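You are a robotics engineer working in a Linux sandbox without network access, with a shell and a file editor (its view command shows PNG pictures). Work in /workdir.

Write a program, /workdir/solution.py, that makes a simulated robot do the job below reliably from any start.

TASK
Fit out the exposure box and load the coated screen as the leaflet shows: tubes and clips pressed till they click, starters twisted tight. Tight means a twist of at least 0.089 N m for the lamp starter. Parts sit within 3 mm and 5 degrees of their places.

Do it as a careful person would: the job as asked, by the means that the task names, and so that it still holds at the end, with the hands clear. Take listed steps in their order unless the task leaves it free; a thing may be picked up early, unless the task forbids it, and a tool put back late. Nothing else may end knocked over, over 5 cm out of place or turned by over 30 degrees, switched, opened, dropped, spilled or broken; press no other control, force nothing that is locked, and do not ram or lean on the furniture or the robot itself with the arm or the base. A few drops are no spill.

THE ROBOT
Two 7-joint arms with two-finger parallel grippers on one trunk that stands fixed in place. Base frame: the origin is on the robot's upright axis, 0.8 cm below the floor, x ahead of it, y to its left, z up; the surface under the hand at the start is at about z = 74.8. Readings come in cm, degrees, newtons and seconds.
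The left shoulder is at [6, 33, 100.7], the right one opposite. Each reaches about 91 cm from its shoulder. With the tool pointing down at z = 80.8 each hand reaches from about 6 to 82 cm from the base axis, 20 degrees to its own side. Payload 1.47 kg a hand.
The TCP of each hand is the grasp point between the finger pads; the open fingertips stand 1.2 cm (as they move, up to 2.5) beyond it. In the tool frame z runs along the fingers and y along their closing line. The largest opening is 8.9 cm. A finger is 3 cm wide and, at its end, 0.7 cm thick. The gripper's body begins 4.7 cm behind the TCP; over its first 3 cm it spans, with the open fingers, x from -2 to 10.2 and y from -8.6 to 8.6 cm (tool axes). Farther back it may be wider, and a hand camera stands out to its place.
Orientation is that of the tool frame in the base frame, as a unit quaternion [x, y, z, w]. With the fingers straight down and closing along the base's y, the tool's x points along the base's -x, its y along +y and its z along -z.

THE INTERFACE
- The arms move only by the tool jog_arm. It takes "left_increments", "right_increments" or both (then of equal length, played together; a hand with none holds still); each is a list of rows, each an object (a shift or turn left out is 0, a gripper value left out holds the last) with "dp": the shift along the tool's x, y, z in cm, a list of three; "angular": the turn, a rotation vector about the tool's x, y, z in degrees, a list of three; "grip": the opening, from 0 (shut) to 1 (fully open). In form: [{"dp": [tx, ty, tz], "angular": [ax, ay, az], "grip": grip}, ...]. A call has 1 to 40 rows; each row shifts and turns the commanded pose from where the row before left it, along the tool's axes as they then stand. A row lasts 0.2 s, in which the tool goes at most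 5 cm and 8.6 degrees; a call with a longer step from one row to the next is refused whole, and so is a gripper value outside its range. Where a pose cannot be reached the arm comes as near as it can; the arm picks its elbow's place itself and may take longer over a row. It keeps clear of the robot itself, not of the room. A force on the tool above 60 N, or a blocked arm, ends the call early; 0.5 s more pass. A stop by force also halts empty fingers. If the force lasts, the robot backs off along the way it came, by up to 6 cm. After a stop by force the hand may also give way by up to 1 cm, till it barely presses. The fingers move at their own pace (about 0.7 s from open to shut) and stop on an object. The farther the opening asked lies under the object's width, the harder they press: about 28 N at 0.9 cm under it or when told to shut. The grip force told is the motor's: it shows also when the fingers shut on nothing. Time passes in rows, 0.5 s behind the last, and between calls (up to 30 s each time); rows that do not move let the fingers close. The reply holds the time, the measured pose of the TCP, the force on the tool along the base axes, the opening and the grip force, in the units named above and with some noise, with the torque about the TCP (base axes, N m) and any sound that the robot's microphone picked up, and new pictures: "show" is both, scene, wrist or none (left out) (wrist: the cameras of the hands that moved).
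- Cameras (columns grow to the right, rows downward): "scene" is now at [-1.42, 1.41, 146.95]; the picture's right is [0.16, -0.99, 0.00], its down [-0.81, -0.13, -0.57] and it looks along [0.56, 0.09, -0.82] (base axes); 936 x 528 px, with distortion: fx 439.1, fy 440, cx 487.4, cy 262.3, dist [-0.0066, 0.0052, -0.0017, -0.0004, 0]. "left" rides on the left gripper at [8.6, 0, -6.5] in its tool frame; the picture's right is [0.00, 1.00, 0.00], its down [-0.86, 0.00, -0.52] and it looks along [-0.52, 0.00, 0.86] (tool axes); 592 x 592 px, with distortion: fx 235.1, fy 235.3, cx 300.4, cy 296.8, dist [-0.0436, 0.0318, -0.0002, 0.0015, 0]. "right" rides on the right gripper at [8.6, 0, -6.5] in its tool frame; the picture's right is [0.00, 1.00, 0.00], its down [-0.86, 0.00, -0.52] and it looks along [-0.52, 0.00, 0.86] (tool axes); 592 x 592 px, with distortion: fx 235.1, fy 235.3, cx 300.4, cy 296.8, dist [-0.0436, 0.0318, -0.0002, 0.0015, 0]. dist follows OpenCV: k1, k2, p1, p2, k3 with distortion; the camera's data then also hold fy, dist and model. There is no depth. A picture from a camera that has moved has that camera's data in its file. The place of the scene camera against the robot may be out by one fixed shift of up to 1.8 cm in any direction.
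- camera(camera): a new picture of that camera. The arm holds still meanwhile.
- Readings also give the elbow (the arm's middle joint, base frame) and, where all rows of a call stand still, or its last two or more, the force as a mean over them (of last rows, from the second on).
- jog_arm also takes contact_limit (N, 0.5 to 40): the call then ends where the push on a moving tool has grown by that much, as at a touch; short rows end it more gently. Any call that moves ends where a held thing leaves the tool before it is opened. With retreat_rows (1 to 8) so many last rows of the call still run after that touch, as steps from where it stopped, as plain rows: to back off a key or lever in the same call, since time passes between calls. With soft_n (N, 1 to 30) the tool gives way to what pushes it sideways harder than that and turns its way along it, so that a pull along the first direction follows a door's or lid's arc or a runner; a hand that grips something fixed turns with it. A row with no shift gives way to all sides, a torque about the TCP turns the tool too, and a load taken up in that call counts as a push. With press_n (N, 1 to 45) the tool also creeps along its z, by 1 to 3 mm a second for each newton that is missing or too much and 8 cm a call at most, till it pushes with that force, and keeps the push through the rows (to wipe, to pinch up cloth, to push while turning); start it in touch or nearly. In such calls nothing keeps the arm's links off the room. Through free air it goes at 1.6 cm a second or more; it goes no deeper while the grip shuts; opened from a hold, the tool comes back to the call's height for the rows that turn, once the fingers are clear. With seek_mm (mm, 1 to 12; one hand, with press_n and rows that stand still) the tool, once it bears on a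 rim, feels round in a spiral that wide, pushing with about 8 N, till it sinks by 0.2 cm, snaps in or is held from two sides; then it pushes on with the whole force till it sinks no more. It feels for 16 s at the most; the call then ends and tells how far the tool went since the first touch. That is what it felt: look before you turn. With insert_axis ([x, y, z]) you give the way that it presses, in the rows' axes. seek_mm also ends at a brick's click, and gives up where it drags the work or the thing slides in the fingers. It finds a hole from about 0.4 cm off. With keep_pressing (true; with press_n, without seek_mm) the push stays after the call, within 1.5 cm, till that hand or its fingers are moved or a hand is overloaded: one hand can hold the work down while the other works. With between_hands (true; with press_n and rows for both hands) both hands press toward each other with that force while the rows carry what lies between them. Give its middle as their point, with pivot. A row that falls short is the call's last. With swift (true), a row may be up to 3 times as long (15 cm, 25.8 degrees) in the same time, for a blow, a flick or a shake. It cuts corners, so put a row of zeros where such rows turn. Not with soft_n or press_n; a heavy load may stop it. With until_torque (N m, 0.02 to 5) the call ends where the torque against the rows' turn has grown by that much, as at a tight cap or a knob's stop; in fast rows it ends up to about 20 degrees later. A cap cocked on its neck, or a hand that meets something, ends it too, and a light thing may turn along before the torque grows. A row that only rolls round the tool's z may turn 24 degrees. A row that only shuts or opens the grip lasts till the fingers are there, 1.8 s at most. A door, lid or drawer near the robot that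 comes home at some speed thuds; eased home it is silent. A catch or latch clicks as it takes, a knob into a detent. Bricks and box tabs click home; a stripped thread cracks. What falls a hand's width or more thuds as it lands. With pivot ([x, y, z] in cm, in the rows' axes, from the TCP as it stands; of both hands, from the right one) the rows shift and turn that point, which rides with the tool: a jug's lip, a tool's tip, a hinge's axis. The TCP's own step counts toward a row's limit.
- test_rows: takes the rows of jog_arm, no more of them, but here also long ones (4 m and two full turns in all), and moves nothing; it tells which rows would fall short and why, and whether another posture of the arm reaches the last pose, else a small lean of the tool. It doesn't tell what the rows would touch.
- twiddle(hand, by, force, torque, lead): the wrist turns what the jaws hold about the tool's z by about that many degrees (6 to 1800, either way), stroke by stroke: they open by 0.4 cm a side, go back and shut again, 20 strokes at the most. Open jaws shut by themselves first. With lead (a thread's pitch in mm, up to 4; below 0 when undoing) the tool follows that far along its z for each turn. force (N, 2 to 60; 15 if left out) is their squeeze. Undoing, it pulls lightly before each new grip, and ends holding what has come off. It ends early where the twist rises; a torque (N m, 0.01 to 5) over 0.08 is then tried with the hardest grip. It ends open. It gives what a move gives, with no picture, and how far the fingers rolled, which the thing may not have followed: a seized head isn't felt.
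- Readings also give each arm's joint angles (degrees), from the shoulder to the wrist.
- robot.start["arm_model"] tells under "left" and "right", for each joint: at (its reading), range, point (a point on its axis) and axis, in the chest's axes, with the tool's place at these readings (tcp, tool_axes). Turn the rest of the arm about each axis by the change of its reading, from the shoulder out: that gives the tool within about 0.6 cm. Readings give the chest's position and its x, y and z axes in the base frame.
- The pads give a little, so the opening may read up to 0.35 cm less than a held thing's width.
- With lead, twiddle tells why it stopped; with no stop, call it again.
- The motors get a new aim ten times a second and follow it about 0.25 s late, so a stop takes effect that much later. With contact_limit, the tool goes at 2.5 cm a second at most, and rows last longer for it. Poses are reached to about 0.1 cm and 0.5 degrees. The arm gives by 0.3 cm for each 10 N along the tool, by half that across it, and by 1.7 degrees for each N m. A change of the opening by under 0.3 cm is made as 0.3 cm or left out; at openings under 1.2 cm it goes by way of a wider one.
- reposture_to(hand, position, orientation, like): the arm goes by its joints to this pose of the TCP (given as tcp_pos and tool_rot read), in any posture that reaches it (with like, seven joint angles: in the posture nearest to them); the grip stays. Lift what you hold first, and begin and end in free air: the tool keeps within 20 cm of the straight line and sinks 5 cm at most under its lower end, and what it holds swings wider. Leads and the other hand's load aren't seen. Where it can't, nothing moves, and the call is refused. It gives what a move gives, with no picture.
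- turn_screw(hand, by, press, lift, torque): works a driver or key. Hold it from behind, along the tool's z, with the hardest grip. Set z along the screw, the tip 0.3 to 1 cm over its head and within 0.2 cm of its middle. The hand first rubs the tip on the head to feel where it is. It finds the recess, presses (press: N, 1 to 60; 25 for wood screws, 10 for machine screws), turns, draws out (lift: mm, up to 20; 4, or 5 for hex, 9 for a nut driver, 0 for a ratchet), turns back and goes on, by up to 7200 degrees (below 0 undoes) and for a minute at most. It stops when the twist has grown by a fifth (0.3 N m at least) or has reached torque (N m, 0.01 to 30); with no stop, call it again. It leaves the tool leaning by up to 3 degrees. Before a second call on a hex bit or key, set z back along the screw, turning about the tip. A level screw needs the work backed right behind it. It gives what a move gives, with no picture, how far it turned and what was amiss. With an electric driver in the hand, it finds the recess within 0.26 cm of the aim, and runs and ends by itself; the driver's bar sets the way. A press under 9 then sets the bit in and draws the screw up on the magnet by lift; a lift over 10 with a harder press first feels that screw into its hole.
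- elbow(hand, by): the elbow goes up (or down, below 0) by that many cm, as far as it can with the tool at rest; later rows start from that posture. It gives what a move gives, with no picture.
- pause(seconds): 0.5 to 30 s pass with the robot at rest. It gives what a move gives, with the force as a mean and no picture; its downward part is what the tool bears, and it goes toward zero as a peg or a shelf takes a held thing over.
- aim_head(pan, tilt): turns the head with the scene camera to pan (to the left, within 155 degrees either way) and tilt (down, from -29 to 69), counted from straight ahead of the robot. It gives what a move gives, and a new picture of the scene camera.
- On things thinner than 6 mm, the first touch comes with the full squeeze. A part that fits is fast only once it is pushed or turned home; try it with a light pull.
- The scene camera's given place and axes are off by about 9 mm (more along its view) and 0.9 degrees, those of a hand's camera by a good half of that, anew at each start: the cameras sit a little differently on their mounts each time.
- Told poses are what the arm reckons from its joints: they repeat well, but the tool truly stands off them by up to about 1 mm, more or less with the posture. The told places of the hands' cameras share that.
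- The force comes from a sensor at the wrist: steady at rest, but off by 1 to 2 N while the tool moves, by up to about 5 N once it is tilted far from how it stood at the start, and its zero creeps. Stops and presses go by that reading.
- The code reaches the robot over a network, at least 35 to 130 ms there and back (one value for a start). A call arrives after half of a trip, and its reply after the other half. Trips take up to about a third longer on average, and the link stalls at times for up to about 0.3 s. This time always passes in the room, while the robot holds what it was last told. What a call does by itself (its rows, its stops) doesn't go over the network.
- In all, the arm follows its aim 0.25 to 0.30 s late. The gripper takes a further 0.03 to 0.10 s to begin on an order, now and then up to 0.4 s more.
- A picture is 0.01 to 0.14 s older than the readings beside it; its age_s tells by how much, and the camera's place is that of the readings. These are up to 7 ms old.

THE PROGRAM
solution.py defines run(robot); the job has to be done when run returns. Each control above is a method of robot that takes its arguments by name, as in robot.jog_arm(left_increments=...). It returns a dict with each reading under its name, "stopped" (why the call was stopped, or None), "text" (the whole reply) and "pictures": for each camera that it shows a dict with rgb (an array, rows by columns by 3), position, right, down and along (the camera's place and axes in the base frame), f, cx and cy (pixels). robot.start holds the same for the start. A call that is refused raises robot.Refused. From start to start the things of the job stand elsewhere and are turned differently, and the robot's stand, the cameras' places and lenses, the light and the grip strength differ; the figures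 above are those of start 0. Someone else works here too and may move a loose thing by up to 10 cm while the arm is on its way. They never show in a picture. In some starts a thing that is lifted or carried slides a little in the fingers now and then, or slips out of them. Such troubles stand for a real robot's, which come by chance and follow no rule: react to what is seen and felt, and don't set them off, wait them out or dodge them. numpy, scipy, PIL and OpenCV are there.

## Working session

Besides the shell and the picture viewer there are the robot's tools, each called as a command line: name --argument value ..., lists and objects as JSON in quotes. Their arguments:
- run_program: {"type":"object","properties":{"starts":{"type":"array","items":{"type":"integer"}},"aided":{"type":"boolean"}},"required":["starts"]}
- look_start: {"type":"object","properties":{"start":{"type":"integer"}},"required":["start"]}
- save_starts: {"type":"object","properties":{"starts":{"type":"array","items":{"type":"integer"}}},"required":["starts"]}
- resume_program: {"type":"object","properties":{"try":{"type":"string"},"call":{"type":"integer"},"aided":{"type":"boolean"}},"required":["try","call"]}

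Start 0 reads:
time_s: 0.0
left_tcp_pos: [38.29, 8.28, 110.64]
left_tool_rot: [0.001, 1.0, 0.0, 0.001]
left_force: [0.0, 0.0, 0.0]
left_moment: [0.0, 0.0, 0.0]
left_grip_width: 8.88
left_grip_force: 0.1
left_joint angles: [43.8, -13.6, -5.5, 108.3, -1.3, 85.2, -141.4]
left_elbow: [5.01, 34.6, 130.4]
right_tcp_pos: [40.78, -21.9, 109.24]
right_tool_rot: [-0.002, 1.0, -0.001, 0.001]
right_force: [0.0, 0.0, 0.0]
right_moment: [0.0, 0.0, 0.0]
right_grip_width: 8.88
right_grip_force: 0.1
right_joint angles: [89.2, -40.7, -48.3, 116.0, -29.4, 93.3, -133.3]
right_elbow: [9.69, -49.5, 125.19]
chest position: [-0.0, 0.01, 100.69]
chest axes: [[1.0, 0.0, 0.0], [0.0, 1.0, 0.0], [0.0, 0.0, 1.0]]
head pan, tilt: [9.1, 55.6]
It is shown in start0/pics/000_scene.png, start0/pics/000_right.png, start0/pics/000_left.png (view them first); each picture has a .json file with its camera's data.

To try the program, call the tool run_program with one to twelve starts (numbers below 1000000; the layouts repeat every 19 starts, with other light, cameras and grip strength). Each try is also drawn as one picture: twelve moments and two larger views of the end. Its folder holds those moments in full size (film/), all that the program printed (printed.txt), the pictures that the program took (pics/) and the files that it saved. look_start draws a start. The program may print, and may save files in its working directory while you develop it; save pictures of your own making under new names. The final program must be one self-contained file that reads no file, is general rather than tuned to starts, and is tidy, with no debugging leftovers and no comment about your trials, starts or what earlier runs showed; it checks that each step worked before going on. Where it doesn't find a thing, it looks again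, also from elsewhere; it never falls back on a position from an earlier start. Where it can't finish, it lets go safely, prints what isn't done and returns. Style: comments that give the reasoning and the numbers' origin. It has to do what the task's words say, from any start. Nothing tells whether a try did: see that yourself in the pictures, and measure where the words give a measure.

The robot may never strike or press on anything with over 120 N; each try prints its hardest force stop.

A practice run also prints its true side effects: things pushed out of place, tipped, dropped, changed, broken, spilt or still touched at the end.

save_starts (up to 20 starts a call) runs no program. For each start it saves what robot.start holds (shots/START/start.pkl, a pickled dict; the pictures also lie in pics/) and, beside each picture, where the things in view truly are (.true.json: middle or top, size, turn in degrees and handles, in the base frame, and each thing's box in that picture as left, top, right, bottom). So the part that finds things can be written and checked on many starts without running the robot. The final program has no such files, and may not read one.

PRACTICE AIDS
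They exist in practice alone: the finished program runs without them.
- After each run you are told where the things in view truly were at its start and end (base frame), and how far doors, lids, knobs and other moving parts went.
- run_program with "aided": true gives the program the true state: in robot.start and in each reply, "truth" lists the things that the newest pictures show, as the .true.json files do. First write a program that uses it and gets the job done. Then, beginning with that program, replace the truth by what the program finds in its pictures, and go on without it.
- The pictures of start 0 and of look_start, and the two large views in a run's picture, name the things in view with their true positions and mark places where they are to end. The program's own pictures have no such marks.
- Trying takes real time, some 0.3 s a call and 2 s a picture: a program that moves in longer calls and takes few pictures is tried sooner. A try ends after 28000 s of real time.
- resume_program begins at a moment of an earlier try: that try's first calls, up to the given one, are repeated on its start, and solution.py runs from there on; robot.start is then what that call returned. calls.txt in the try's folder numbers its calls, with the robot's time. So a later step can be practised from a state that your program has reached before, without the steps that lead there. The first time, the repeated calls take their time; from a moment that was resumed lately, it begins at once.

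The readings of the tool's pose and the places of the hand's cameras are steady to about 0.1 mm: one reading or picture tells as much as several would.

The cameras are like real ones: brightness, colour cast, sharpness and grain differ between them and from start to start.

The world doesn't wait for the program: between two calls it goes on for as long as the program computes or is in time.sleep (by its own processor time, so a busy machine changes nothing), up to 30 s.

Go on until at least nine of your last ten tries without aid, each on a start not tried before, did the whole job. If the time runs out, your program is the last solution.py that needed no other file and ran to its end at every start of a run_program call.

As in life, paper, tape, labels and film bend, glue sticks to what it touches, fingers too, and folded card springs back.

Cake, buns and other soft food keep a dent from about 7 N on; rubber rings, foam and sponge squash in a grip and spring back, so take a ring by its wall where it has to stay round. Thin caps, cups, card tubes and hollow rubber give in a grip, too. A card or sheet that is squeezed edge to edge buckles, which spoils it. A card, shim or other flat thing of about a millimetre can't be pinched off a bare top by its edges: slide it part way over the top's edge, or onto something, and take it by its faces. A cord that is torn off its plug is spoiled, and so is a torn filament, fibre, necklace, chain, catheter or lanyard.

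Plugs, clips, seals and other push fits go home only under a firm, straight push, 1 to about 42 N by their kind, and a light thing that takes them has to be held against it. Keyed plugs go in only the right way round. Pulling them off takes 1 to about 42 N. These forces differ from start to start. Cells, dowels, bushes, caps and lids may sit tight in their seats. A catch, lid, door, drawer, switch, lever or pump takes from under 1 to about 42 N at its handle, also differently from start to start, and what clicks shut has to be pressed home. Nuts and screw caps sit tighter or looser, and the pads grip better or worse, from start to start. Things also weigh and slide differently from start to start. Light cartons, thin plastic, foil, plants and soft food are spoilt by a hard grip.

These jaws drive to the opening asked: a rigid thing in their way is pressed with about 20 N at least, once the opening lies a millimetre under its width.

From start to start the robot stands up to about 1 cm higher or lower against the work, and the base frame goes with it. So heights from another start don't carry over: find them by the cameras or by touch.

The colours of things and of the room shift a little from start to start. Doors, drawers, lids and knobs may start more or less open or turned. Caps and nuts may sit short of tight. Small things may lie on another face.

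```bash
cd /workdir; ls -laR . | head -50; cat start0/pics/*.json
```

```text
.:
total 16
drwxr-xr-x  4 agent agent 4096 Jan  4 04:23 .
drwxr-xr-x 22 root  root  4096 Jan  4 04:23 ..
drwxr-xr-x  2 agent agent 4096 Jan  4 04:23 pics
drwxr-xr-x  3 agent agent 4096 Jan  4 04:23 start0

./pics:
total 8
drwxr-xr-x 2 agent agent 4096 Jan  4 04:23 .
drwxr-xr-x 4 agent agent 4096 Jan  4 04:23 ..

./start0:
total 12
drwxr-xr-x 3 agent agent 4096 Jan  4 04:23 .
drwxr-xr-x 4 agent agent 4096 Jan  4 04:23 ..
drwxr-xr-x 2 agent agent 4096 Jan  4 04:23 pics

./start0/pics:
total 1756
drwxr-xr-x 2 agent agent   4096 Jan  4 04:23 .
drwxr-xr-x 3 agent agent   4096 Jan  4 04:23 ..
-rw-r--r-- 1 agent agent    272 Jan  1  1970 000_left.json
-rw-r--r-- 1 agent agent 502006 Jan  1  1970 000_left.png
-rw-r--r-- 1 agent agent    269 Jan  1  1970 000_right.json
-rw-r--r-- 1 agent agent 519221 Jan  1  1970 000_right.png
-rw-r--r-- 1 agent agent    273 Jan  1  1970 000_scene.json
-rw-r--r-- 1 agent agent 753174 Jan  1  1970 000_scene.png
{"position": [29.62, 8.33, 117.15], "right": [0.001, 1.0, -0.0003], "down": [0.8555, -0.0006, 0.5178], "along": [0.5178, -0.0008, -0.8555], "f": 235.1, "cx": 300.4, "cy": 296.8, "fy": 235.3, "dist": [-0.0436, 0.0318, -0.0002, 0.0015, 0], "model": "radial", "age_s": 0.106}{"position": [32.21, -22.0, 115.66], "right": [-0.003, 1.0, -0.0009], "down": [0.855, 0.003, 0.5186], "along": [0.5186, 0.0008, -0.855], "f": 235.1, "cx": 300.4, "cy": 296.8, "fy": 235.3, "dist": [-0.0436, 0.0318, -0.0002, 0.0015, 0], "model": "radial", "age_s": 0.106}{"position": [-1.42, 1.41, 146.95], "right": [0.1587, -0.9873, 0.0], "down": [-0.8145, -0.1309, -0.5651], "along": [0.558, 0.0897, -0.825], "f": 439.1, "cx": 487.4, "cy": 262.3, "fy": 440.0, "dist": [-0.0066, 0.0052, -0.0017, -0.0004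, 0], "model": "radial", "age_s": 0.102}
```

View /workdir/start0/pics/000_scene.png

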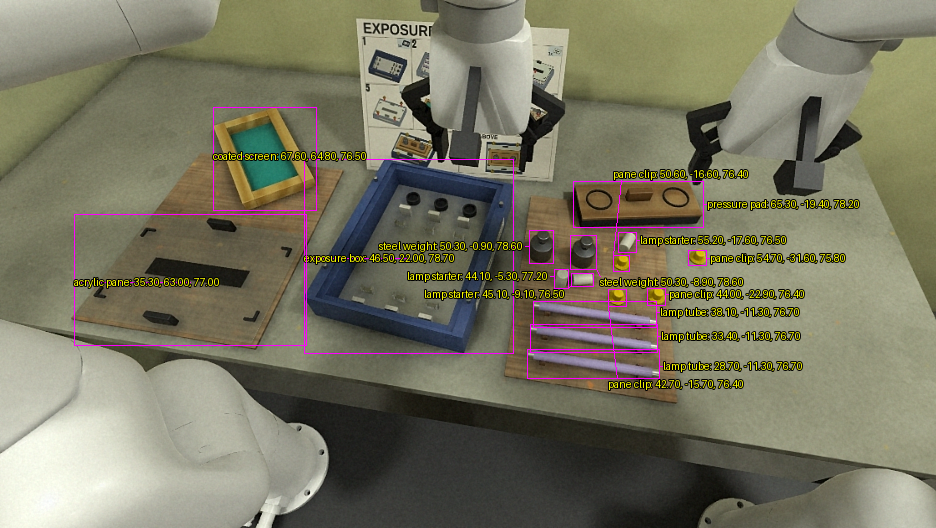

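View /workdir/start0/pics/000_right.png

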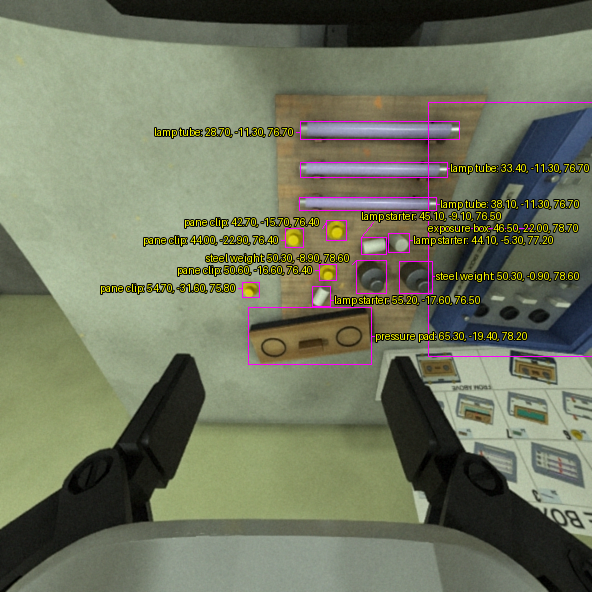

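View /workdir/start0/pics/000_left.png

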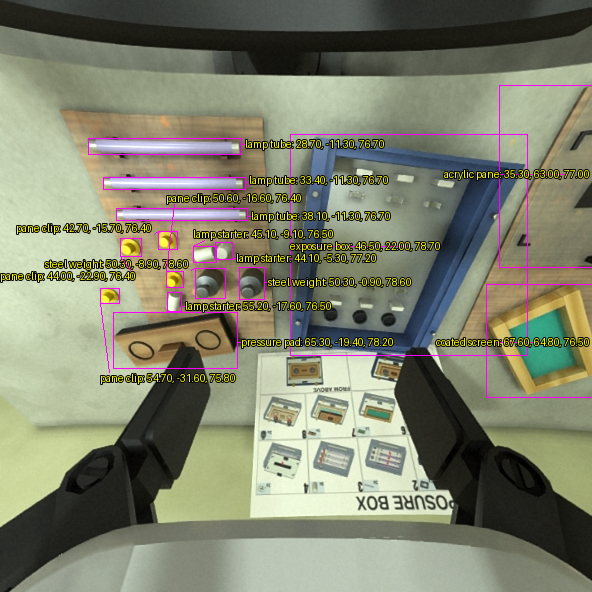

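save_starts --starts '[0,1,2,3,4,5,6,7,8,9,10,11,12,13,14,15,16,17,18]'

```text
shots/0: start.pkl, pics/000_scene.true.json, pics/000_right.true.json, pics/000_left.true.json
shots/1: start.pkl, pics/000_scene.true.json, pics/000_right.true.json, pics/000_left.true.json
shots/2: start.pkl, pics/000_scene.true.json, pics/000_right.true.json, pics/000_left.true.json
shots/3: start.pkl, pics/000_scene.true.json, pics/000_right.true.json, pics/000_left.true.json
shots/4: start.pkl, pics/000_scene.true.json, pics/000_right.true.json, pics/000_left.true.json
shots/5: start.pkl, pics/000_scene.true.json, pics/000_right.true.json, pics/000_left.true.json
shots/6: start.pkl, pics/000_scene.true.json, pics/000_right.true.json, pics/000_left.true.json
shots/7: start.pkl, pics/000_scene.true.json, pics/000_right.true.json, pics/000_left.true.json
shots/8: start.pkl, pics/000_scene.true.json, pics/000_right.true.json, pics/000_left.true.json
shots/9: start.pkl, pics/000_scene.true.json, pics/000_right.true.json, pics/000_left.true.json
shots/10: start.pkl, pics/000_scene.true.json, pics/000_right.true.json, pics/000_left.true.json
shots/11: start.pkl, pics/000_scene.true.json, pics/000_right.true.json, pics/000_left.true.json
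shots/12: start.pkl, pics/000_scene.true.json, pics/000_right.true.json, pics/000_left.true.json
shots/13: start.pkl, pics/000_scene.true.json, pics/000_right.true.json, pics/000_left.true.json
shots/14: start.pkl, pics/000_scene.true.json, pics/000_right.true.json, pics/000_left.true.json
shots/15: start.pkl, pics/000_scene.true.json, pics/000_right.true.json, pics/000_left.true.json
shots/16: start.pkl, pics/000_scene.true.json, pics/000_right.true.json, pics/000_left.true.json
shots/17: start.pkl, pics/000_scene.true.json, pics/000_right.true.json, pics/000_left.true.json
shots/18: start.pkl, pics/000_scene.true.json, pics/000_right.true.json, pics/000_left.true.json
```

```bash
cd /workdir; nproc; free -g; python3 -c "import cv2, scipy, numpy, sys; print(cv2.__version__, scipy.__version__, numpy.__version__, sys.version)"; pip list 2>/dev/null
```

```text
2
               total        used        free      shared  buff/cache   available
Mem:               3           0           3           0           0           3
Swap:              0           0           0
4.12.0 1.16.1 2.3.5 3.13.15 (main, Aug  5 2026, 12:25:43) [GCC 15.3.0]
```

```bash
cd /workdir; ls shots/0 shots/0/pics; cat shots/0/pics/000_scene.true.json; echo; python3 -c "
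import pickle
d=pickle.load(open('shots/0/start.pkl','rb'))
for k,v in d.items():
    if k=='pictures':
        for c,p in v.items(): print(c,{a:(b if a!='rgb' else b.shape) for a,b in p.items()})
    else: print(k,':',v)
"; python3 -m pip list 2>/dev/null; which gcc g++ cc
```

```text
shots/0:
pics
start.pkl

shots/0/pics:
000_left.json
000_left.png
000_left.true.json
000_right.json
000_right.png
000_right.true.json
000_scene.json
000_scene.png
000_scene.true.json
{"time_s": 0.0, "things": [{"name": "exposure box", "centre": [46.5, 22.0, 78.7], "size": [35.0, 28.0, 7.8], "yaw": -6.0, "tilt": 0, "foot_top_z": [74.8, 82.6], "box": [304, 159, 513, 353]}, {"name": "acrylic pane", "centre": [35.3, 63.0, 77.0], "size": [33.6, 24.0, 3.1], "yaw": -90.0, "tilt": 0, "foot_top_z": [75.4, 78.5], "box": [74, 214, 306, 345]}, {"name": "coated screen", "centre": [67.6, 64.8, 76.5], "size": [30.0, 15.0, 2.2], "yaw": 40.0, "tilt": 2, "foot_top_z": [74.8, 78.2], "box": [213, 107, 316, 210]}, {"name": "pressure pad", "centre": [65.3, -19.4, 78.2], "size": [24.5, 9.5, 5.6], "yaw": 102.0, "tilt": 0, "foot_top_z": [75.4, 81.0], "box": [573, 181, 703, 227]}, {"name": "steel weight", "centre": [50.3, -0.9, 78.6], "size": [4.4, 4.4, 6.3], "yaw": 90.0, "tilt": 0, "foot_top_z": [75.4, 81.7], "box": [529, 230, 553, 263]}, {"name": "steel weight", "centre": [50.3, -8.9, 78.6], "size": [4.4, 4.4, 6.3], "yaw": 90.0, "tilt": 0, "foot_top_z": [75.4, 81.7], "box": [570, 235, 596, 269]}, {"name": "lamp tube", "centre": [28.7, -11.3, 76.7], "size": [21.2, 1.6, 1.6], "yaw": -90.0, "tilt": 10, "foot_top_z": [75.8, 77.6], "box": [527, 349, 659, 378]}, {"name": "lamp tube", "centre": [33.4, -11.3, 76.7], "size": [21.2, 1.6, 1.6], "yaw": -90.0, "tilt": 10, "foot_top_z": [75.8, 77.6], "box": [530, 324, 657, 352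]}, {"name": "lamp tube", "centre": [38.1, -11.3, 76.7], "size": [21.2, 1.6, 1.6], "yaw": -90.0, "tilt": 10, "foot_top_z": [75.8, 77.6], "box": [533, 301, 656, 327]}, {"name": "lamp starter", "centre": [55.2, -17.6, 76.5], "size": [2.1, 2.1, 3.6], "yaw": 155.0, "tilt": 90, "foot_top_z": [75.4, 77.6], "box": [618, 232, 636, 252]}, {"name": "lamp starter", "centre": [44.1, -5.3, 77.2], "size": [2.1, 2.1, 3.6], "yaw": 90.0, "tilt": 0, "foot_top_z": [75.4, 79.0], "box": [554, 269, 568, 288]}, {"name": "lamp starter", "centre": [45.1, -9.1, 76.5], "size": [2.1, 2.1, 3.6], "yaw": -77.0, "tilt": 90, "foot_top_z": [75.4, 77.6], "box": [571, 273, 593, 286]}, {"name": "pane clip", "centre": [42.7, -15.7, 76.4], "size": [3.2, 3.2, 1.9], "yaw": 90.0, "tilt": 0, "foot_top_z": [75.4, 77.3], "box": [608, 289, 626, 306]}, {"name": "pane clip", "centre": [44.0, -22.9, 76.4], "size": [3.2, 3.2, 1.9], "yaw": 90.0, "tilt": 0, "foot_top_z": [75.4, 77.3], "box": [647, 288, 665, 305]}, {"name": "pane clip", "centre": [50.6, -16.6, 76.4], "size": [3.2, 3.2, 1.9], "yaw": 90.0, "tilt": 0, "foot_top_z": [75.4, 77.3], "box": [613, 255, 629, 271]}, {"name": "pane clip", "centre": [54.7, -31.6, 75.8], "size": [3.2, 3.2, 1.9], "yaw": -8.0, "tilt": 0, "foot_top_z": [74.8, 76.7], "box": [688, 250, 706, 265]}]}
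stopped : None
text : time_s: 0.0
left_tcp_pos: [38.29, 8.28, 110.64]
left_tool_rot: [0.001, 1.0, 0.0, 0.001]
left_force: [0.0, 0.0, 0.0]
left_moment: [0.0, 0.0, 0.0]
left_grip_width: 8.88
left_grip_force: 0.1
left_joint angles: [43.8, -13.6, -5.5, 108.3, -1.3, 85.2, -141.4]
left_elbow: [5.01, 34.6, 130.4]
right_tcp_pos: [40.78, -21.9, 109.24]
right_tool_rot: [-0.002, 1.0, -0.001, 0.001]
right_force: [0.0, 0.0, 0.0]
right_moment: [0.0, 0.0, 0.0]
right_grip_width: 8.88
right_grip_force: 0.1
right_joint angles: [89.2, -40.7, -48.3, 116.0, -29.4, 93.3, -133.3]
right_elbow: [9.69, -49.5, 125.19]
chest position: [-0.0, 0.01, 100.69]
chest axes: [[1.0, 0.0, 0.0], [0.0, 1.0, 0.0], [0.0, 0.0, 1.0]]
head pan, tilt: [9.1, 55.6]
time_s : 0.0
left_tcp_pos : [38.29, 8.28, 110.64]
left_tool_rot : [0.001, 1.0, 0.0, 0.001]
left_force : [0.0, 0.0, 0.0]
left_moment : [0.0, 0.0, 0.0]
left_grip_width : 8.88
left_grip_force : 0.1
left_joint angles : [43.8, -13.6, -5.5, 108.3, -1.3, 85.2, -141.4]
left_elbow : [5.01, 34.6, 130.4]
right_tcp_pos : [40.78, -21.9, 109.24]
right_tool_rot : [-0.002, 1.0, -0.001, 0.001]
right_force : [0.0, 0.0, 0.0]
right_moment : [0.0, 0.0, 0.0]
right_grip_width : 8.88
right_grip_force : 0.1
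right_joint angles : [89.2, -40.7, -48.3, 116.0, -29.4, 93.3, -133.3]
right_elbow : [9.69, -49.5, 125.19]
chest position : [-0.0, 0.01, 100.69]
chest axes : [[1.0, 0.0, 0.0], [0.0, 1.0, 0.0], [0.0, 0.0, 1.0]]
head pan, tilt : [9.1, 55.6]
scene {'position': array([ -1.42,   1.41, 146.95]), 'right': array([ 0.1587, -0.9873,  0.    ]), 'down': array([-0.8145, -0.1309, -0.5651]), 'along': array([ 0.558 ,  0.0897, -0.825 ]), 'f': 439.1, 'cx': 487.4, 'cy': 262.3, 'fy': 440.0, 'dist': array([-0.0066,  0.0052, -0.0017, -0.0004,  0.    ]), 'model': 'radial', 'age_s': 0.102, 'rgb': (528, 936, 3)}
right {'position': array([ 32.21, -22.  , 115.66]), 'right': array([-3.e-03,  1.e+00, -9.e-04]), 'down': array([0.855 , 0.003 , 0.5186]), 'along': array([ 5.186e-01,  8.000e-04, -8.550e-01]), 'f': 235.1, 'cx': 300.4, 'cy': 296.8, 'fy': 235.3, 'dist': array([-0.0436,  0.0318, -0.0002,  0.0015,  0.    ]), 'model': 'radial', 'age_s': 0.106, 'rgb': (592, 592, 3)}
left {'position': array([ 29.62,   8.33, 117.15]), 'right': array([ 1.e-03,  1.e+00, -3.e-04]), 'down': array([ 8.555e-01, -6.000e-04,  5.178e-01]), 'along': array([ 5.178e-01, -8.000e-04, -8.555e-01]), 'f': 235.1, 'cx': 300.4, 'cy': 296.8, 'fy': 235.3, 'dist': array([-0.0436,  0.0318, -0.0002,  0.0015,  0.    ]), 'model': 'radial', 'age_s': 0.106, 'rgb': (592, 592, 3)}
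arm_model : {'left': {'at': [43.85, -13.6, -5.48, 108.26, -1.3, 85.21, -141.43], 'range': [[-175.0, 175.0], [-116.0, 118.0], [-175.0, 175.0], [-3.0, 181.0], [-175.0, 175.0], [-95.0, 178.0], [-175.0, 175.0]], 'point': [[6.0, 33.0, 0.0], [6.0, 33.0, 0.0], [1.03, 37.77, 28.48], [5.04, 34.61, 29.71], [32.32, 13.04, 34.61], [32.32, 13.04, 34.61], [38.26, 8.29, 24.92]], 'axis': [[0.0, 0.0, -1.0], [0.6927, 0.7212, 0.0], [0.1695, -0.1628, -0.972], [0.6227, 0.7822, -0.0224], [-0.7785, 0.6222, 0.0824], [0.6243, 0.7812, 0.0002], [-0.0011, 0.0006, 1.0]], 'slides': [False, False, False, False, False, False, False], 'tcp': [38.28, 8.28, 9.94], 'tool_axes': [[-1.0, 0.001, -0.0011], [0.001, 1.0, -0.0006], [0.0011, -0.0006, -1.0]]}, 'right': {'at': [89.16, -40.72, -48.32, 116.01, -29.35, 93.27, -133.28], 'range': [[-175.0, 175.0], [-116.0, 118.0], [-175.0, 175.0], [-3.0, 181.0], [-175.0, 175.0], [-95.0, 178.0], [-175.0, 175.0]], 'point': [[6.0, -33.0, 0.0], [6.0, -33.0, 0.0], [5.72, -52.11, 22.21], [9.68, -49.53, 24.48], [35.53, -27.42, 33.21], [35.53, -27.42, 33.21], [40.75, -21.89, 23.51]], 'axis': [[0.0, 0.0, 1.0], [-0.9999, 0.0146, 0.0], [-0.0096, -0.6523, 0.7579], [-0.6566, 0.5757, 0.4873], [0.682, 0.7291, 0.0576], [-0.7302, 0.6832, -0.0024], [0.0021, -0.0013, -1.0]], 'slides': [False, False, False, False, False, False, False], 'tcp': [40.78, -21.91, 8.53], 'tool_axes': [[-1.0, -0.0032, -0.0021], [-0.0032, 1.0, -0.0013], [0.0021, -0.0013, -1.0]]}}which: no gcc in (/usr/local/sbin:/usr/local/bin:/usr/sbin:/usr/bin:/sbin:/bin)
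which: no g++ in (/usr/local/sbin:/usr/local/bin:/usr/sbin:/usr/bin:/sbin:/bin)
which: no cc in (/usr/local/sbin:/usr/local/bin:/usr/sbin:/usr/bin:/sbin:/bin)
```

```bash
cd /workdir; mkdir -p tmp; python3 -c "
import cv2, numpy as np
for g in range(0,19,4):
    ims=[cv2.imread(f'shots/{i}/pics/000_scene.png') if i<19 else np.zeros((528,936,3),np.uint8) for i in range(g,g+4)]
    cv2.imwrite(f'tmp/m{g}.png',np.vstack([np.hstack(ims[:2]),np.hstack(ims[2:])]))
"
```

```text
(no output)
```

View /workdir/tmp/m0.png

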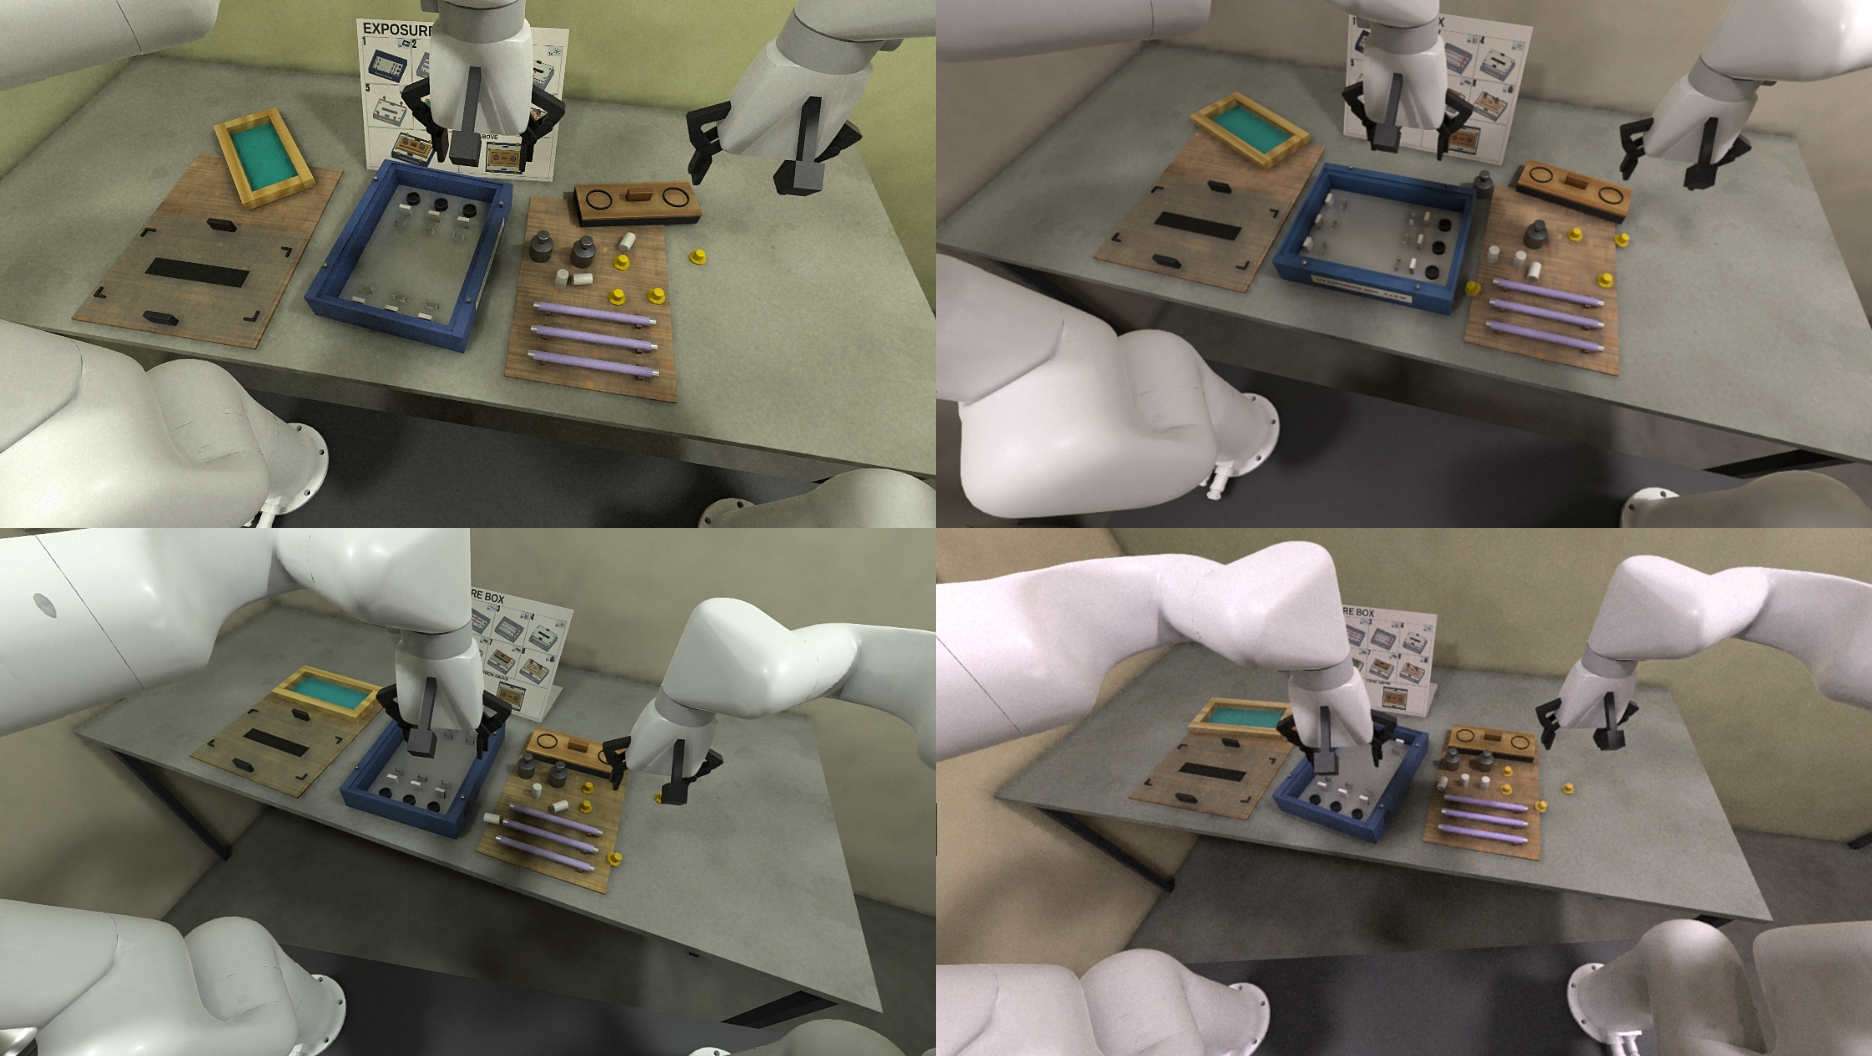

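View /workdir/tmp/m4.png

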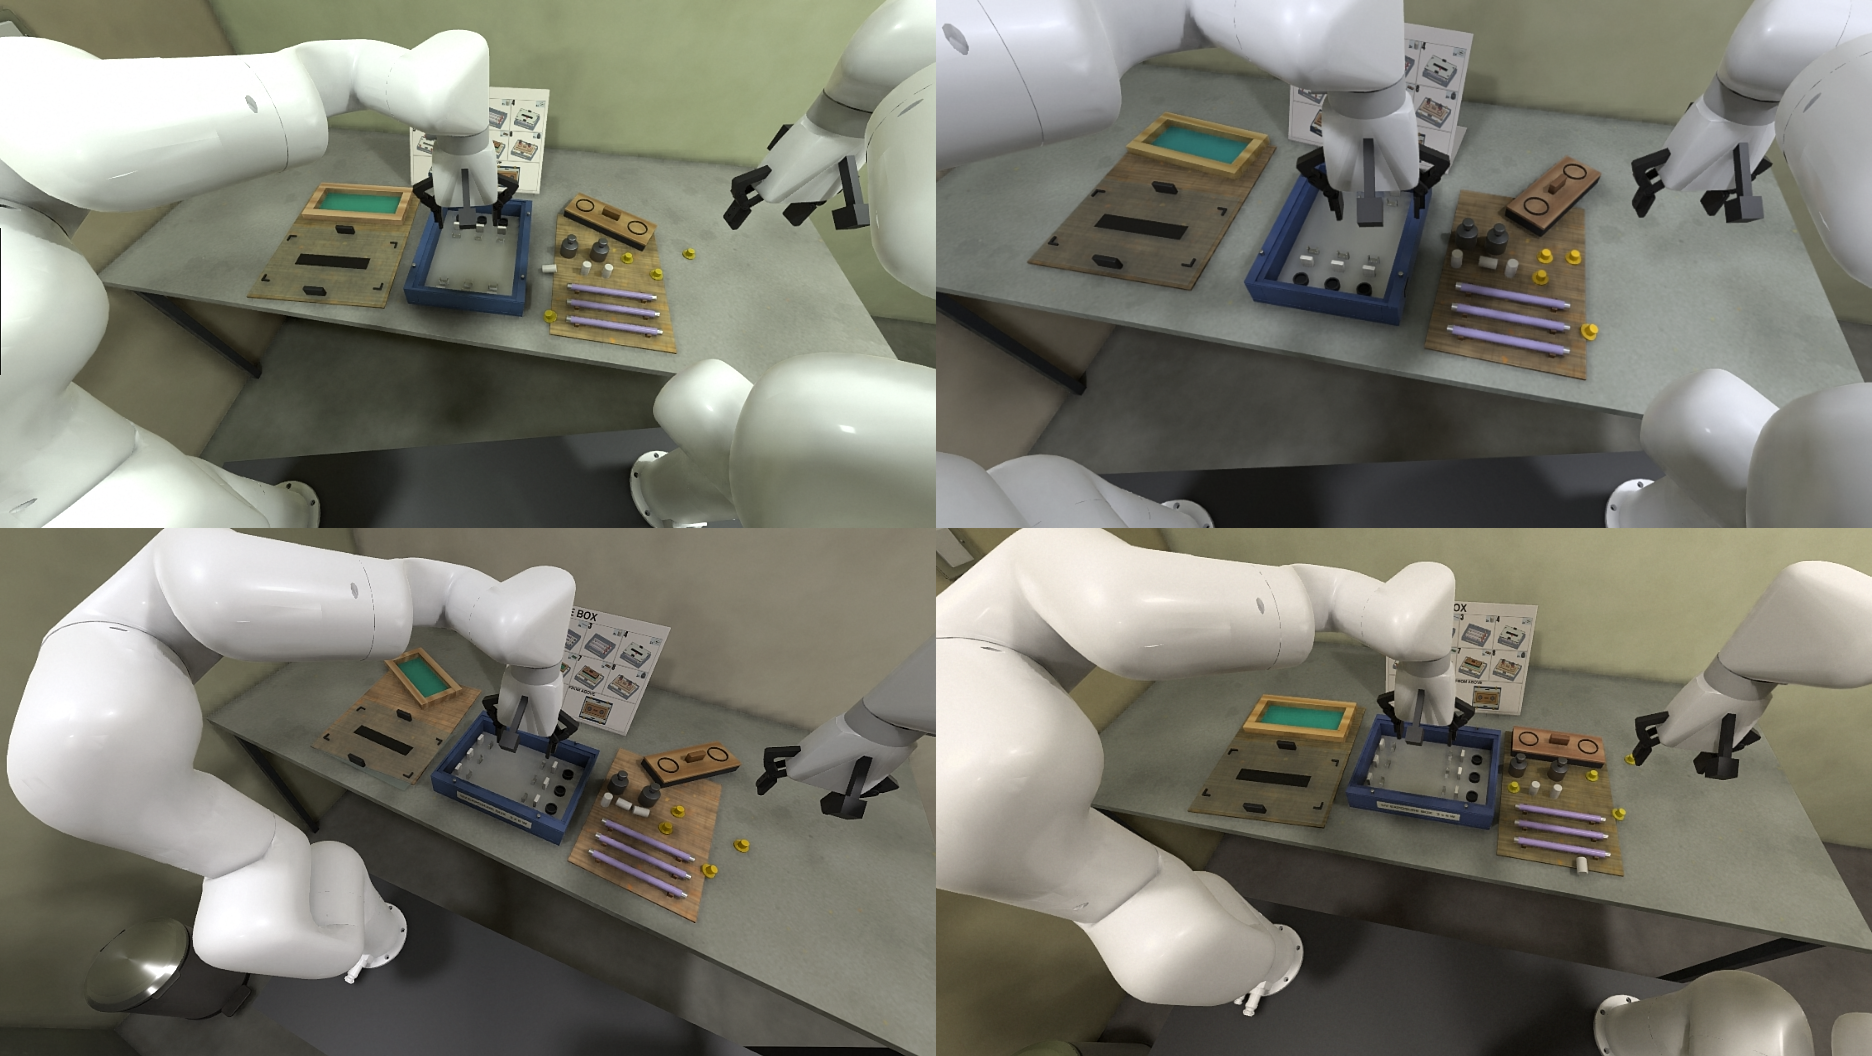

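```bash
cd /workdir; python3 -c "
import json,pickle
for s in range(19):
    d=pickle.load(open(f'shots/{s}/start.pkl','rb'))
    print('==',s,d['left_tcp_pos'],d['right_tcp_pos'],d['head pan, tilt'])
    t=json.load(open(f'shots/{s}/pics/000_scene.true.json'))['things']
    out={}
    for x in t:
        out.setdefault(x['name'],[]).append('(%g,%g,%g|%g%s)'%(*x['centre'],x['yaw'],'' if x['tilt']==0 else ' t%g'%x['tilt']))
    print('; '.join(k.split()[-1]+' '+' '.join(v) for k,v in out.items()))
"
```

```text
== 0 [38.29, 8.28, 110.64] [40.78, -21.9, 109.24] [9.1, 55.6]
box (46.5,22,78.7|-6); pane (35.3,63,77|-90); screen (67.6,64.8,76.5|40 t2); pad (65.3,-19.4,78.2|102); weight (50.3,-0.9,78.6|90) (50.3,-8.9,78.6|90); tube (28.7,-11.3,76.7|-90 t10) (33.4,-11.3,76.7|-90 t10) (38.1,-11.3,76.7|-90 t10); starter (55.2,-17.6,76.5|155 t90) (44.1,-5.3,77.2|90) (45.1,-9.1,76.5|-77 t90); clip (42.7,-15.7,76.4|90) (44,-22.9,76.4|90) (50.6,-16.6,76.4|90) (54.7,-31.6,75.8|-8)
== 1 [44.34, 13.3, 105.3] [51.83, -24.5, 100.22] [12.2, 56.1]
box (48.7,20.7,77.2|-91); pane (43.5,61.4,75.4|-91); screen (75.7,64.3,74.9|64 t2); pad (71.3,-18.8,76.6|77 t4); weight (67.8,1.9,76.4|98) (55.5,-10.9,77|155); tube (33.3,-13.9,75.1|-91 t10) (38,-14,75.1|-91 t10) (42.7,-14.1,75.1|-91 t10); starter (49,-2.8,75.7|89) (48.8,-8.2,75.7|89) (47.1,-11.5,74.9|80 t90); clip (41,0.3,74.7|119 t22) (48.4,-25.8,74.8|89) (59,-19.7,74.8|-143) (59.9,-29.8,74.5|162 t14)
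== 2 [36.63, 13.82, 110.82] [43.05, -16.98, 100.9] [10.3, 50.7]
box (63,26.4,78.7|170); pane (64.7,69.6,77|-104); screen (87.1,64.1,76.5|-104); pad (73.3,-9.6,78.2|-101); weight (65.6,2.7,78.6|79) (64,-5.2,78.6|79); tube (42.3,-3.4,76.7|-101 t10) (46.9,-4.3,76.7|-101 t10) (51.5,-5.2,76.7|-101 t10); starter (49.5,8.8,76.5|-4 t90) (58.6,-0.4,77.2|79) (55.6,-6.1,76.5|31 t90); clip (56.9,-12.2,76.4|-115) (43.9,-18.5,76.2|-161 t20) (62.8,-12.8,76.4|79) (63.3,-30.6,75.8|-53)
== 3 [37.84, 10.03, 107.11] [44.13, -30.13, 103.11] [-3.1, 50.9]
box (62.5,14.6,77.5|156); pane (66.2,56.3,75.7|-105); screen (88.9,53,75.3|80); pad (72.2,-24,77|-104); weight (65.1,-11.4,77.3|76) (64.1,-20.7,77.3|-105); tube (41.5,-16.4,75.5|-104 t10) (46.1,-17.5,75.5|-104 t10) (50.7,-18.6,75.5|-104 t10); starter (57.9,-8.2,75.3|-13 t90) (58,-14.2,76|76) (56.7,-19.4,76|76); clip (55.3,-25.1,75.1|76) (49.3,-33.1,75.1|-7 t22) (61.6,-26.7,75.1|76) (55.2,-42.1,74.5|48)
== 4 [46.25, -0.8, 104.13] [36.5, -46.06, 110.36] [-3.9, 49.7]
box (62.3,-2.3,78.7|-12); pane (62.4,35.8,76.9|-99); screen (85.1,32.1,76.5|-99); pad (71.5,-41.7,78.2|-130); weight (61.3,-27.5,78.5|76) (59.3,-35.3,78.5|76); tube (37.7,-32.5,76.7|-104 t10) (42.3,-33.6,76.7|-104 t10) (46.9,-34.7,76.7|-104 t10); starter (55.5,-21.2,76.2|77 t103) (54.2,-30.3,77.2|76) (52.9,-35.5,77.2|76); clip (41.7,-18.6,76.2|-63 t21) (51.9,-48.7,76.3|-94) (57.8,-42.8,76.3|76) (58.5,-60.7,75.7|40)
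== 5 [38.99, 3.25, 105.44] [40.79, -36.8, 102.77] [-2.0, 52.6]
box (59.7,11.4,77.5|167); pane (64.9,55.7,75.7|-103); screen (91.5,50.2,75.3|-110); pad (71.1,-33.6,76.9|-45 t2); weight (58.8,-12.4,77.3|75) (57.2,-18.4,77.3|-89); tube (35.3,-17.2,75.5|-105 t10) (39.8,-18.3,75.5|-105 t10) (44.4,-19.5,75.5|-105 t10); starter (53.1,-9.9,76|75) (52.5,-16.1,75.2|72 t90) (50.4,-20.4,76|75); clip (48.9,-26.1,75.1|75) (36.8,-32.6,75|-79 t20) (54.1,-28,75.1|-4) (53.6,-33.8,75.1|75)
== 6 [43.04, 17.04, 101.56] [50.74, -28.81, 100.71] [23.2, 52.4]
box (54.8,21.5,78.8|-93); pane (51.7,62.2,77.1|85); screen (82.8,67.4,76.6|57); pad (77.9,-20.8,78.3|-50 t2); weight (62,-3.9,78.7|84) (61.2,-11.8,78.7|84); tube (39.5,-12.2,76.8|-96 t10) (44.1,-12.7,76.8|-96 t10) (48.8,-13.1,76.8|-96 t10); starter (55.9,-2.3,77.3|84) (57,-6.6,76.6|79 t90) (56.5,-10.9,76.6|93 t90); clip (54.6,-17.3,76.5|45) (47.1,-27.6,76.4|-58 t19) (60.8,-19.5,76.5|84) (57.4,-34.4,75.9|-96)
== 7 [45.11, 10.25, 100.2] [43.3, -31.23, 103.8] [11.1, 53.3]
box (56.5,11.4,77.5|-90); pane (47.2,51.2,75.8|-87); screen (70.1,52.5,75.3|-87); pad (71.7,-22.2,77|-90); weight (61.7,-11.6,77.4|90) (62.4,-22,77.4|140); tube (40.1,-22.1,75.5|-90 t10) (44.8,-22.1,75.5|-90 t10) (49.5,-22.1,75.5|-90 t10); starter (36.3,-26.6,75.3|90 t90) (55.5,-16,76|90) (55.5,-21.4,76|90); clip (55.9,-11.1,75.2|-62) (52.6,-37,74.9|-71 t16) (63.7,-31.5,75.2|9) (72.4,-43.1,74.6|-145)
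== 8 [47.14, 13.66, 104.62] [49.06, -35.63, 102.88] [1.3, 52.1]
box (50.6,17.7,78.8|-92); pane (46.4,55.2,77.1|-93); screen (74.1,55.6,76.6|-62); pad (76.7,-21.7,78.1|-109 t3); weight (63.7,-10.1,78.7|130) (58.5,-16.6,78.7|86); tube (36.7,-17.4,76.8|-94 t10) (41.4,-17.7,76.8|-94 t10) (46.1,-18.1,76.8|-94 t10); starter (41.9,-4,76.6|-8 t90) (52.6,-12.5,77.3|86) (52.1,-17.9,77.3|86); clip (51.7,-23.8,76.5|86) (51.3,-32.1,76.5|-51) (63.3,-24.5,76.5|41) (57.4,-32.7,76.5|123)
== 9 [41.04, 21.42, 102.68] [41.6, -20.22, 101.76] [11.0, 51.9]
box (49.8,25.2,77.3|-75); pane (34.3,64.1,75.5|-76); screen (60.9,75.9,75.1|-40); pad (81.8,-3.1,76.6|-23 t2); weight (60.7,2.3,77.1|101) (61,-4.2,77.1|-170); tube (41.4,-12.1,75.3|-79 t10) (46,-11.2,75.3|-79 t10) (50.6,-10.3,75.3|-79 t10); starter (54.4,2.1,75.8|101) (53,-3.7,75.1|12 t90) (56.4,-8.5,75.8|101); clip (57.5,-14.3,74.9|101) (50,-25.6,74.7|-154 t16) (65,-12.3,74.9|34) (66.9,-27.8,74.3|-44)
== 10 [44.27, 13.57, 103.96] [41.98, -19.53, 104.71] [7.1, 51.6]
box (51.5,25.8,78.7|-83); pane (40.5,65.8,76.9|-87); screen (71.7,68.6,76.5|-169); pad (72.7,-8.7,78.2|-87); weight (62.2,1.3,78.5|93) (62.6,-6.7,78.5|93); tube (41.1,-10.3,76.7|-87 t10) (45.8,-10.1,76.7|-87 t10) (50.5,-9.8,76.7|-87 t10); starter (57.5,6.9,75.8|-149 t90) (56.9,-3.7,76.4|101 t90) (56.5,-8.8,77.2|93); clip (57.3,-15.7,76.3|-50) (60.3,-23.3,76.3|171) (63.3,-14.4,76.3|93) (71.4,-31.8,75.7|154)
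== 11 [43.46, 22.61, 105.21] [45.96, -21.33, 99.87] [26.5, 55.2]
box (46.9,26.7,77|-76); pane (30.6,61.9,75.2|-75); screen (52.8,67.8,74.8|-75); pad (79,-3.4,76.4|-111 t3); weight (58.9,7.9,76.8|-173) (61.8,-3,76.8|104); tube (41.5,-10.9,75|-76 t10) (46,-9.7,75|-76 t10) (50.6,-8.5,75|-76 t10); starter (53.5,4.1,75.5|104) (53,-2,74.8|31 t90) (56.2,-6.3,75.5|104); clip (66.3,-11.7,74.6|-157) (47.7,-24.6,74.4|70 t16) (60.2,-17.4,74.6|69) (67.7,-31.2,74|-167)
== 12 [39.03, -3.27, 106.64] [40.23, -49.87, 106.11] [5.3, 54.5]
box (55,1,78.5|171); pane (51.3,47,76.7|-98); screen (82.5,39.3,76.3|165 t2); pad (66.7,-39.1,77.9|65 t4); weight (53.2,-19.8,78.3|80) (51.9,-27.7,78.3|80); tube (30.1,-26.5,76.5|-100 t10) (34.8,-27.3,76.5|-100 t10) (39.4,-28.1,76.5|-100 t10); starter (47.3,-17.8,77|80) (46.4,-23.1,77|80) (45.5,-28.4,77|80); clip (44.5,-34.2,76.1|80) (43.4,-40.4,76.1|80) (55.1,-35,76.1|-80) (53.3,-44.4,76.1|-15)
== 13 [45.96, 5.39, 100.68] [43.16, -46.9, 103.95] [-7.6, 51.7]
box (62.2,8.9,77|-99); pane (55.5,50,75.2|-98); screen (81.3,48.7,74.8|91); pad (77.5,-33.5,76.4|51 t3); weight (68.8,-14.3,76.8|-22) (60.9,-24.2,76.8|83); tube (39.2,-23.8,75|-97 t10) (43.8,-24.4,75|-97 t10) (48.5,-25.1,75|-97 t10); starter (57.4,-36.9,74.7|120 t90) (55.3,-19.8,75.5|83) (55.9,-24.7,74.7|105 t90); clip (53.8,-31,74.6|83) (47,-38.9,74.6|-16) (60.2,-31.8,74.6|83) (60.7,-46.9,74|74)
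== 14 [39.59, 24.06, 104.31] [37.48, -11.28, 107.06] [11.4, 49.9]
box (57.6,32.6,78.4|-84); pane (44.7,72,76.6|-87); screen (75.4,78.4,76.2|-13); pad (83.9,0.1,77.8|180 t2); weight (65.3,8.8,78.2|94) (65.8,0.8,78.2|94); tube (44.4,-3.1,76.4|-86 t10) (49.1,-2.8,76.4|-86 t10) (53.8,-2.5,76.4|-86 t10); starter (59.1,9.4,76.9|94) (59.4,4,76.9|94) (59.7,-1.4,76.9|94); clip (60.1,-7.3,76|94) (57.6,-17,75.9|151 t17) (66.6,-6.9,76|94) (68.2,-12.3,76|151)
== 15 [46.21, 2.78, 105.69] [45.37, -45.25, 100.97] [2.0, 51.4]
box (59.1,12,77.1|-3); pane (50.8,54.1,75.3|93); screen (73.9,45.8,74.9|-91); pad (77.1,-30,76.5|-94 t6); weight (66,-9.2,76.7|-131 t11) (61.2,-22.3,76.9|88); tube (39.5,-23.9,75.1|-92 t10) (44.2,-24.1,75.1|-92 t10) (48.9,-24.3,75.1|-92 t10); starter (59.8,-30.2,74.8|80 t90) (55.2,-18.4,75.6|88) (55.6,-25.4,74.8|81 t90); clip (54.8,-29.7,74.7|88) (54.5,-36,74.7|88) (65.9,-33.1,74.7|9) (67.4,-42.2,74.1|24)
== 16 [42.52, 18.24, 105.74] [43.37, -16.17, 101.41] [16.9, 54.6]
box (46.4,29.3,77.5|-3); pane (36.9,66.5,75.7|-86); screen (59.9,68.3,75.3|-86); pad (74.7,-4.9,76.9|55 t3); weight (57.2,9.7,77|89 t11) (58.2,-1.5,77.3|-178); tube (35.7,-8.1,75.4|-84 t10) (40.3,-7.7,75.4|-84 t10) (45,-7.2,75.4|-84 t10); starter (49.9,4.8,76|96) (50.4,-0.6,76|96) (51,-6,76|96); clip (51.5,-11.8,75.1|96) (56.6,-19.2,75.1|-169) (58,-11.2,75.1|96) (62.4,-27.6,74.5|-100)
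== 17 [43.66, 15.35, 100.56] [57.87, -24.95, 100.16] [23.4, 53.4]
box (52.7,25,77.1|17); pane (37.6,60.4,75.4|-71); screen (62,70.6,74.9|90); pad (81.1,-4.5,76.6|23 t2); weight (70.6,5.3,77|158) (64.5,-7.5,77|104); tube (44.1,-15.3,75.1|-76 t10) (48.7,-14.1,75.1|-76 t10) (53.2,-12.9,75.1|-76 t10); starter (68.2,-16.5,74.9|53 t90) (57.6,-5.5,75.6|104) (56.8,-10.4,74.9|-118 t90); clip (61.9,-17.5,74.8|-34) (55.6,-27.2,74.7|-157 t22) (50,1.6,74.5|-53 t16) (75.5,-27.1,74.2|-157)
== 18 [37.28, 12.03, 107.54] [40.63, -22.17, 108.33] [14.9, 55.2]
box (51.4,23.5,78.3|-87); pane (42.5,64.3,76.5|-86); screen (71.8,69.9,76.1|108); pad (69.9,-18.6,77.8|101); weight (59,-0.4,78.1|-141) (58.1,-11.8,78.1|80); tube (35.3,-13.9,76.2|-86 t10) (40,-13.6,76.2|-86 t10) (44.7,-13.3,76.2|-86 t10); starter (48.4,2,75.8|124 t76) (50.3,-6.8,76.8|94) (50.7,-12.2,76.8|94); clip (51.1,-18.1,75.9|94) (41.7,-27.4,75.9|59) (57.6,-17.6,75.9|94) (58.2,-32.5,75.3|-164)
```

```bash
cd /workdir; mkdir -p dev; cat > dev/base.py <<'EOF'
import numpy as np, cv2
from scipy.spatial.transform import Rotation as Rot

def unit(v):
    v=np.asarray(v,float); return v/np.linalg.norm(v)
def Rz(d): return Rot.from_euler('z',d,degrees=True).as_matrix()
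DOWN=np.array([[-1.,0,0],[0,1,0],[0,0,-1]])
def down(yaw=0,pitch=0):
    # pitch>0: fingers lean forward (away from camera side)
    return Rz(yaw)@Rot.from_euler('y',-pitch,degrees=True).as_matrix()@DOWN
CAM_P=np.array([8.6,0,-6.5])
class Arm:
    def __init__(s,robot,side):
        s.r=robot; s.side=side; s.upd(robot.start); s.sync()
    def upd(s,rep):
        s.rep=rep
        s.mp=np.array(rep[s.side+'_tcp_pos'],float); s.mR=Rot.from_quat(rep[s.side+'_tool_rot']).as_matrix()
    def sync(s): s.p=s.mp.copy(); s.R=s.mR.copy()
    def rows(s,p,R,step=4.0,astep=8.0,grip=None):
        rv=Rot.from_matrix(s.R.T@R).as_rotvec(degrees=True)
        n=int(max(1,np.ceil(np.linalg.norm(p-s.p)/step),np.ceil(np.linalg.norm(rv)/astep)))
        out=[]; Rc=s.R.copy()
        for i in range(n):
            row={'dp':list(Rc.T@(p-s.p)/n),'angular':list(rv/n)}
            if grip is not None: row['grip']=grip
            out.append(row); Rc=Rc@Rot.from_rotvec(rv/n,degrees=True).as_matrix()
        return out
    def go(s,p,R=None,grip=None,step=4.0,astep=8.0,**kw):
        p=np.array(p,float); R=s.R if R is None else R
        rows=s.rows(p,R,step,astep,grip)
        while rows:
            rep=s.r.jog_arm(**{s.side+'_increments':rows[:40]},**kw); rows=rows[40:]
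        s.upd(rep); s.p=p; s.R=R
        if rep['stopped']: s.sync()
        print(s.side,'go',np.round(p,2),'->',s.mp,'ang err %.2f'%np.degrees(Rot.from_matrix(R.T@s.mR).magnitude()),rep['stopped'],rep[s.side+'_joint angles'])
        return rep
    def look(s,target,dist,yaw=0,elev=90):
        # camera looks at target from dist; elev = downward angle of view
        R=down(yaw,(90-elev)-31.2)
        along=R@np.array([-0.518,0,0.855])
        p=np.array(target)-dist*along-R@CAM_P
        s.go(p,R)
        return s.r.camera(camera=s.side)
EOF
cat dev/base.py > solution.py; cat >> solution.py <<'EOF'
def run(robot):
    L=Arm(robot,'left'); Rr=Arm(robot,'right')
    Rr.go([35,-40,110])
    rep=L.look([73,14,90],32,0,25)
    print(rep['text'])
    for y in (22,14,6):
        for z in (97,90,84):
            L.look([73+(z-90)*0.3,y,z],20,0,30)
    L.go([30,45,115],down(0))
    print(L.rep['text'])
    robot.camera(camera='scene')
EOF
```

```text
(no output)
```

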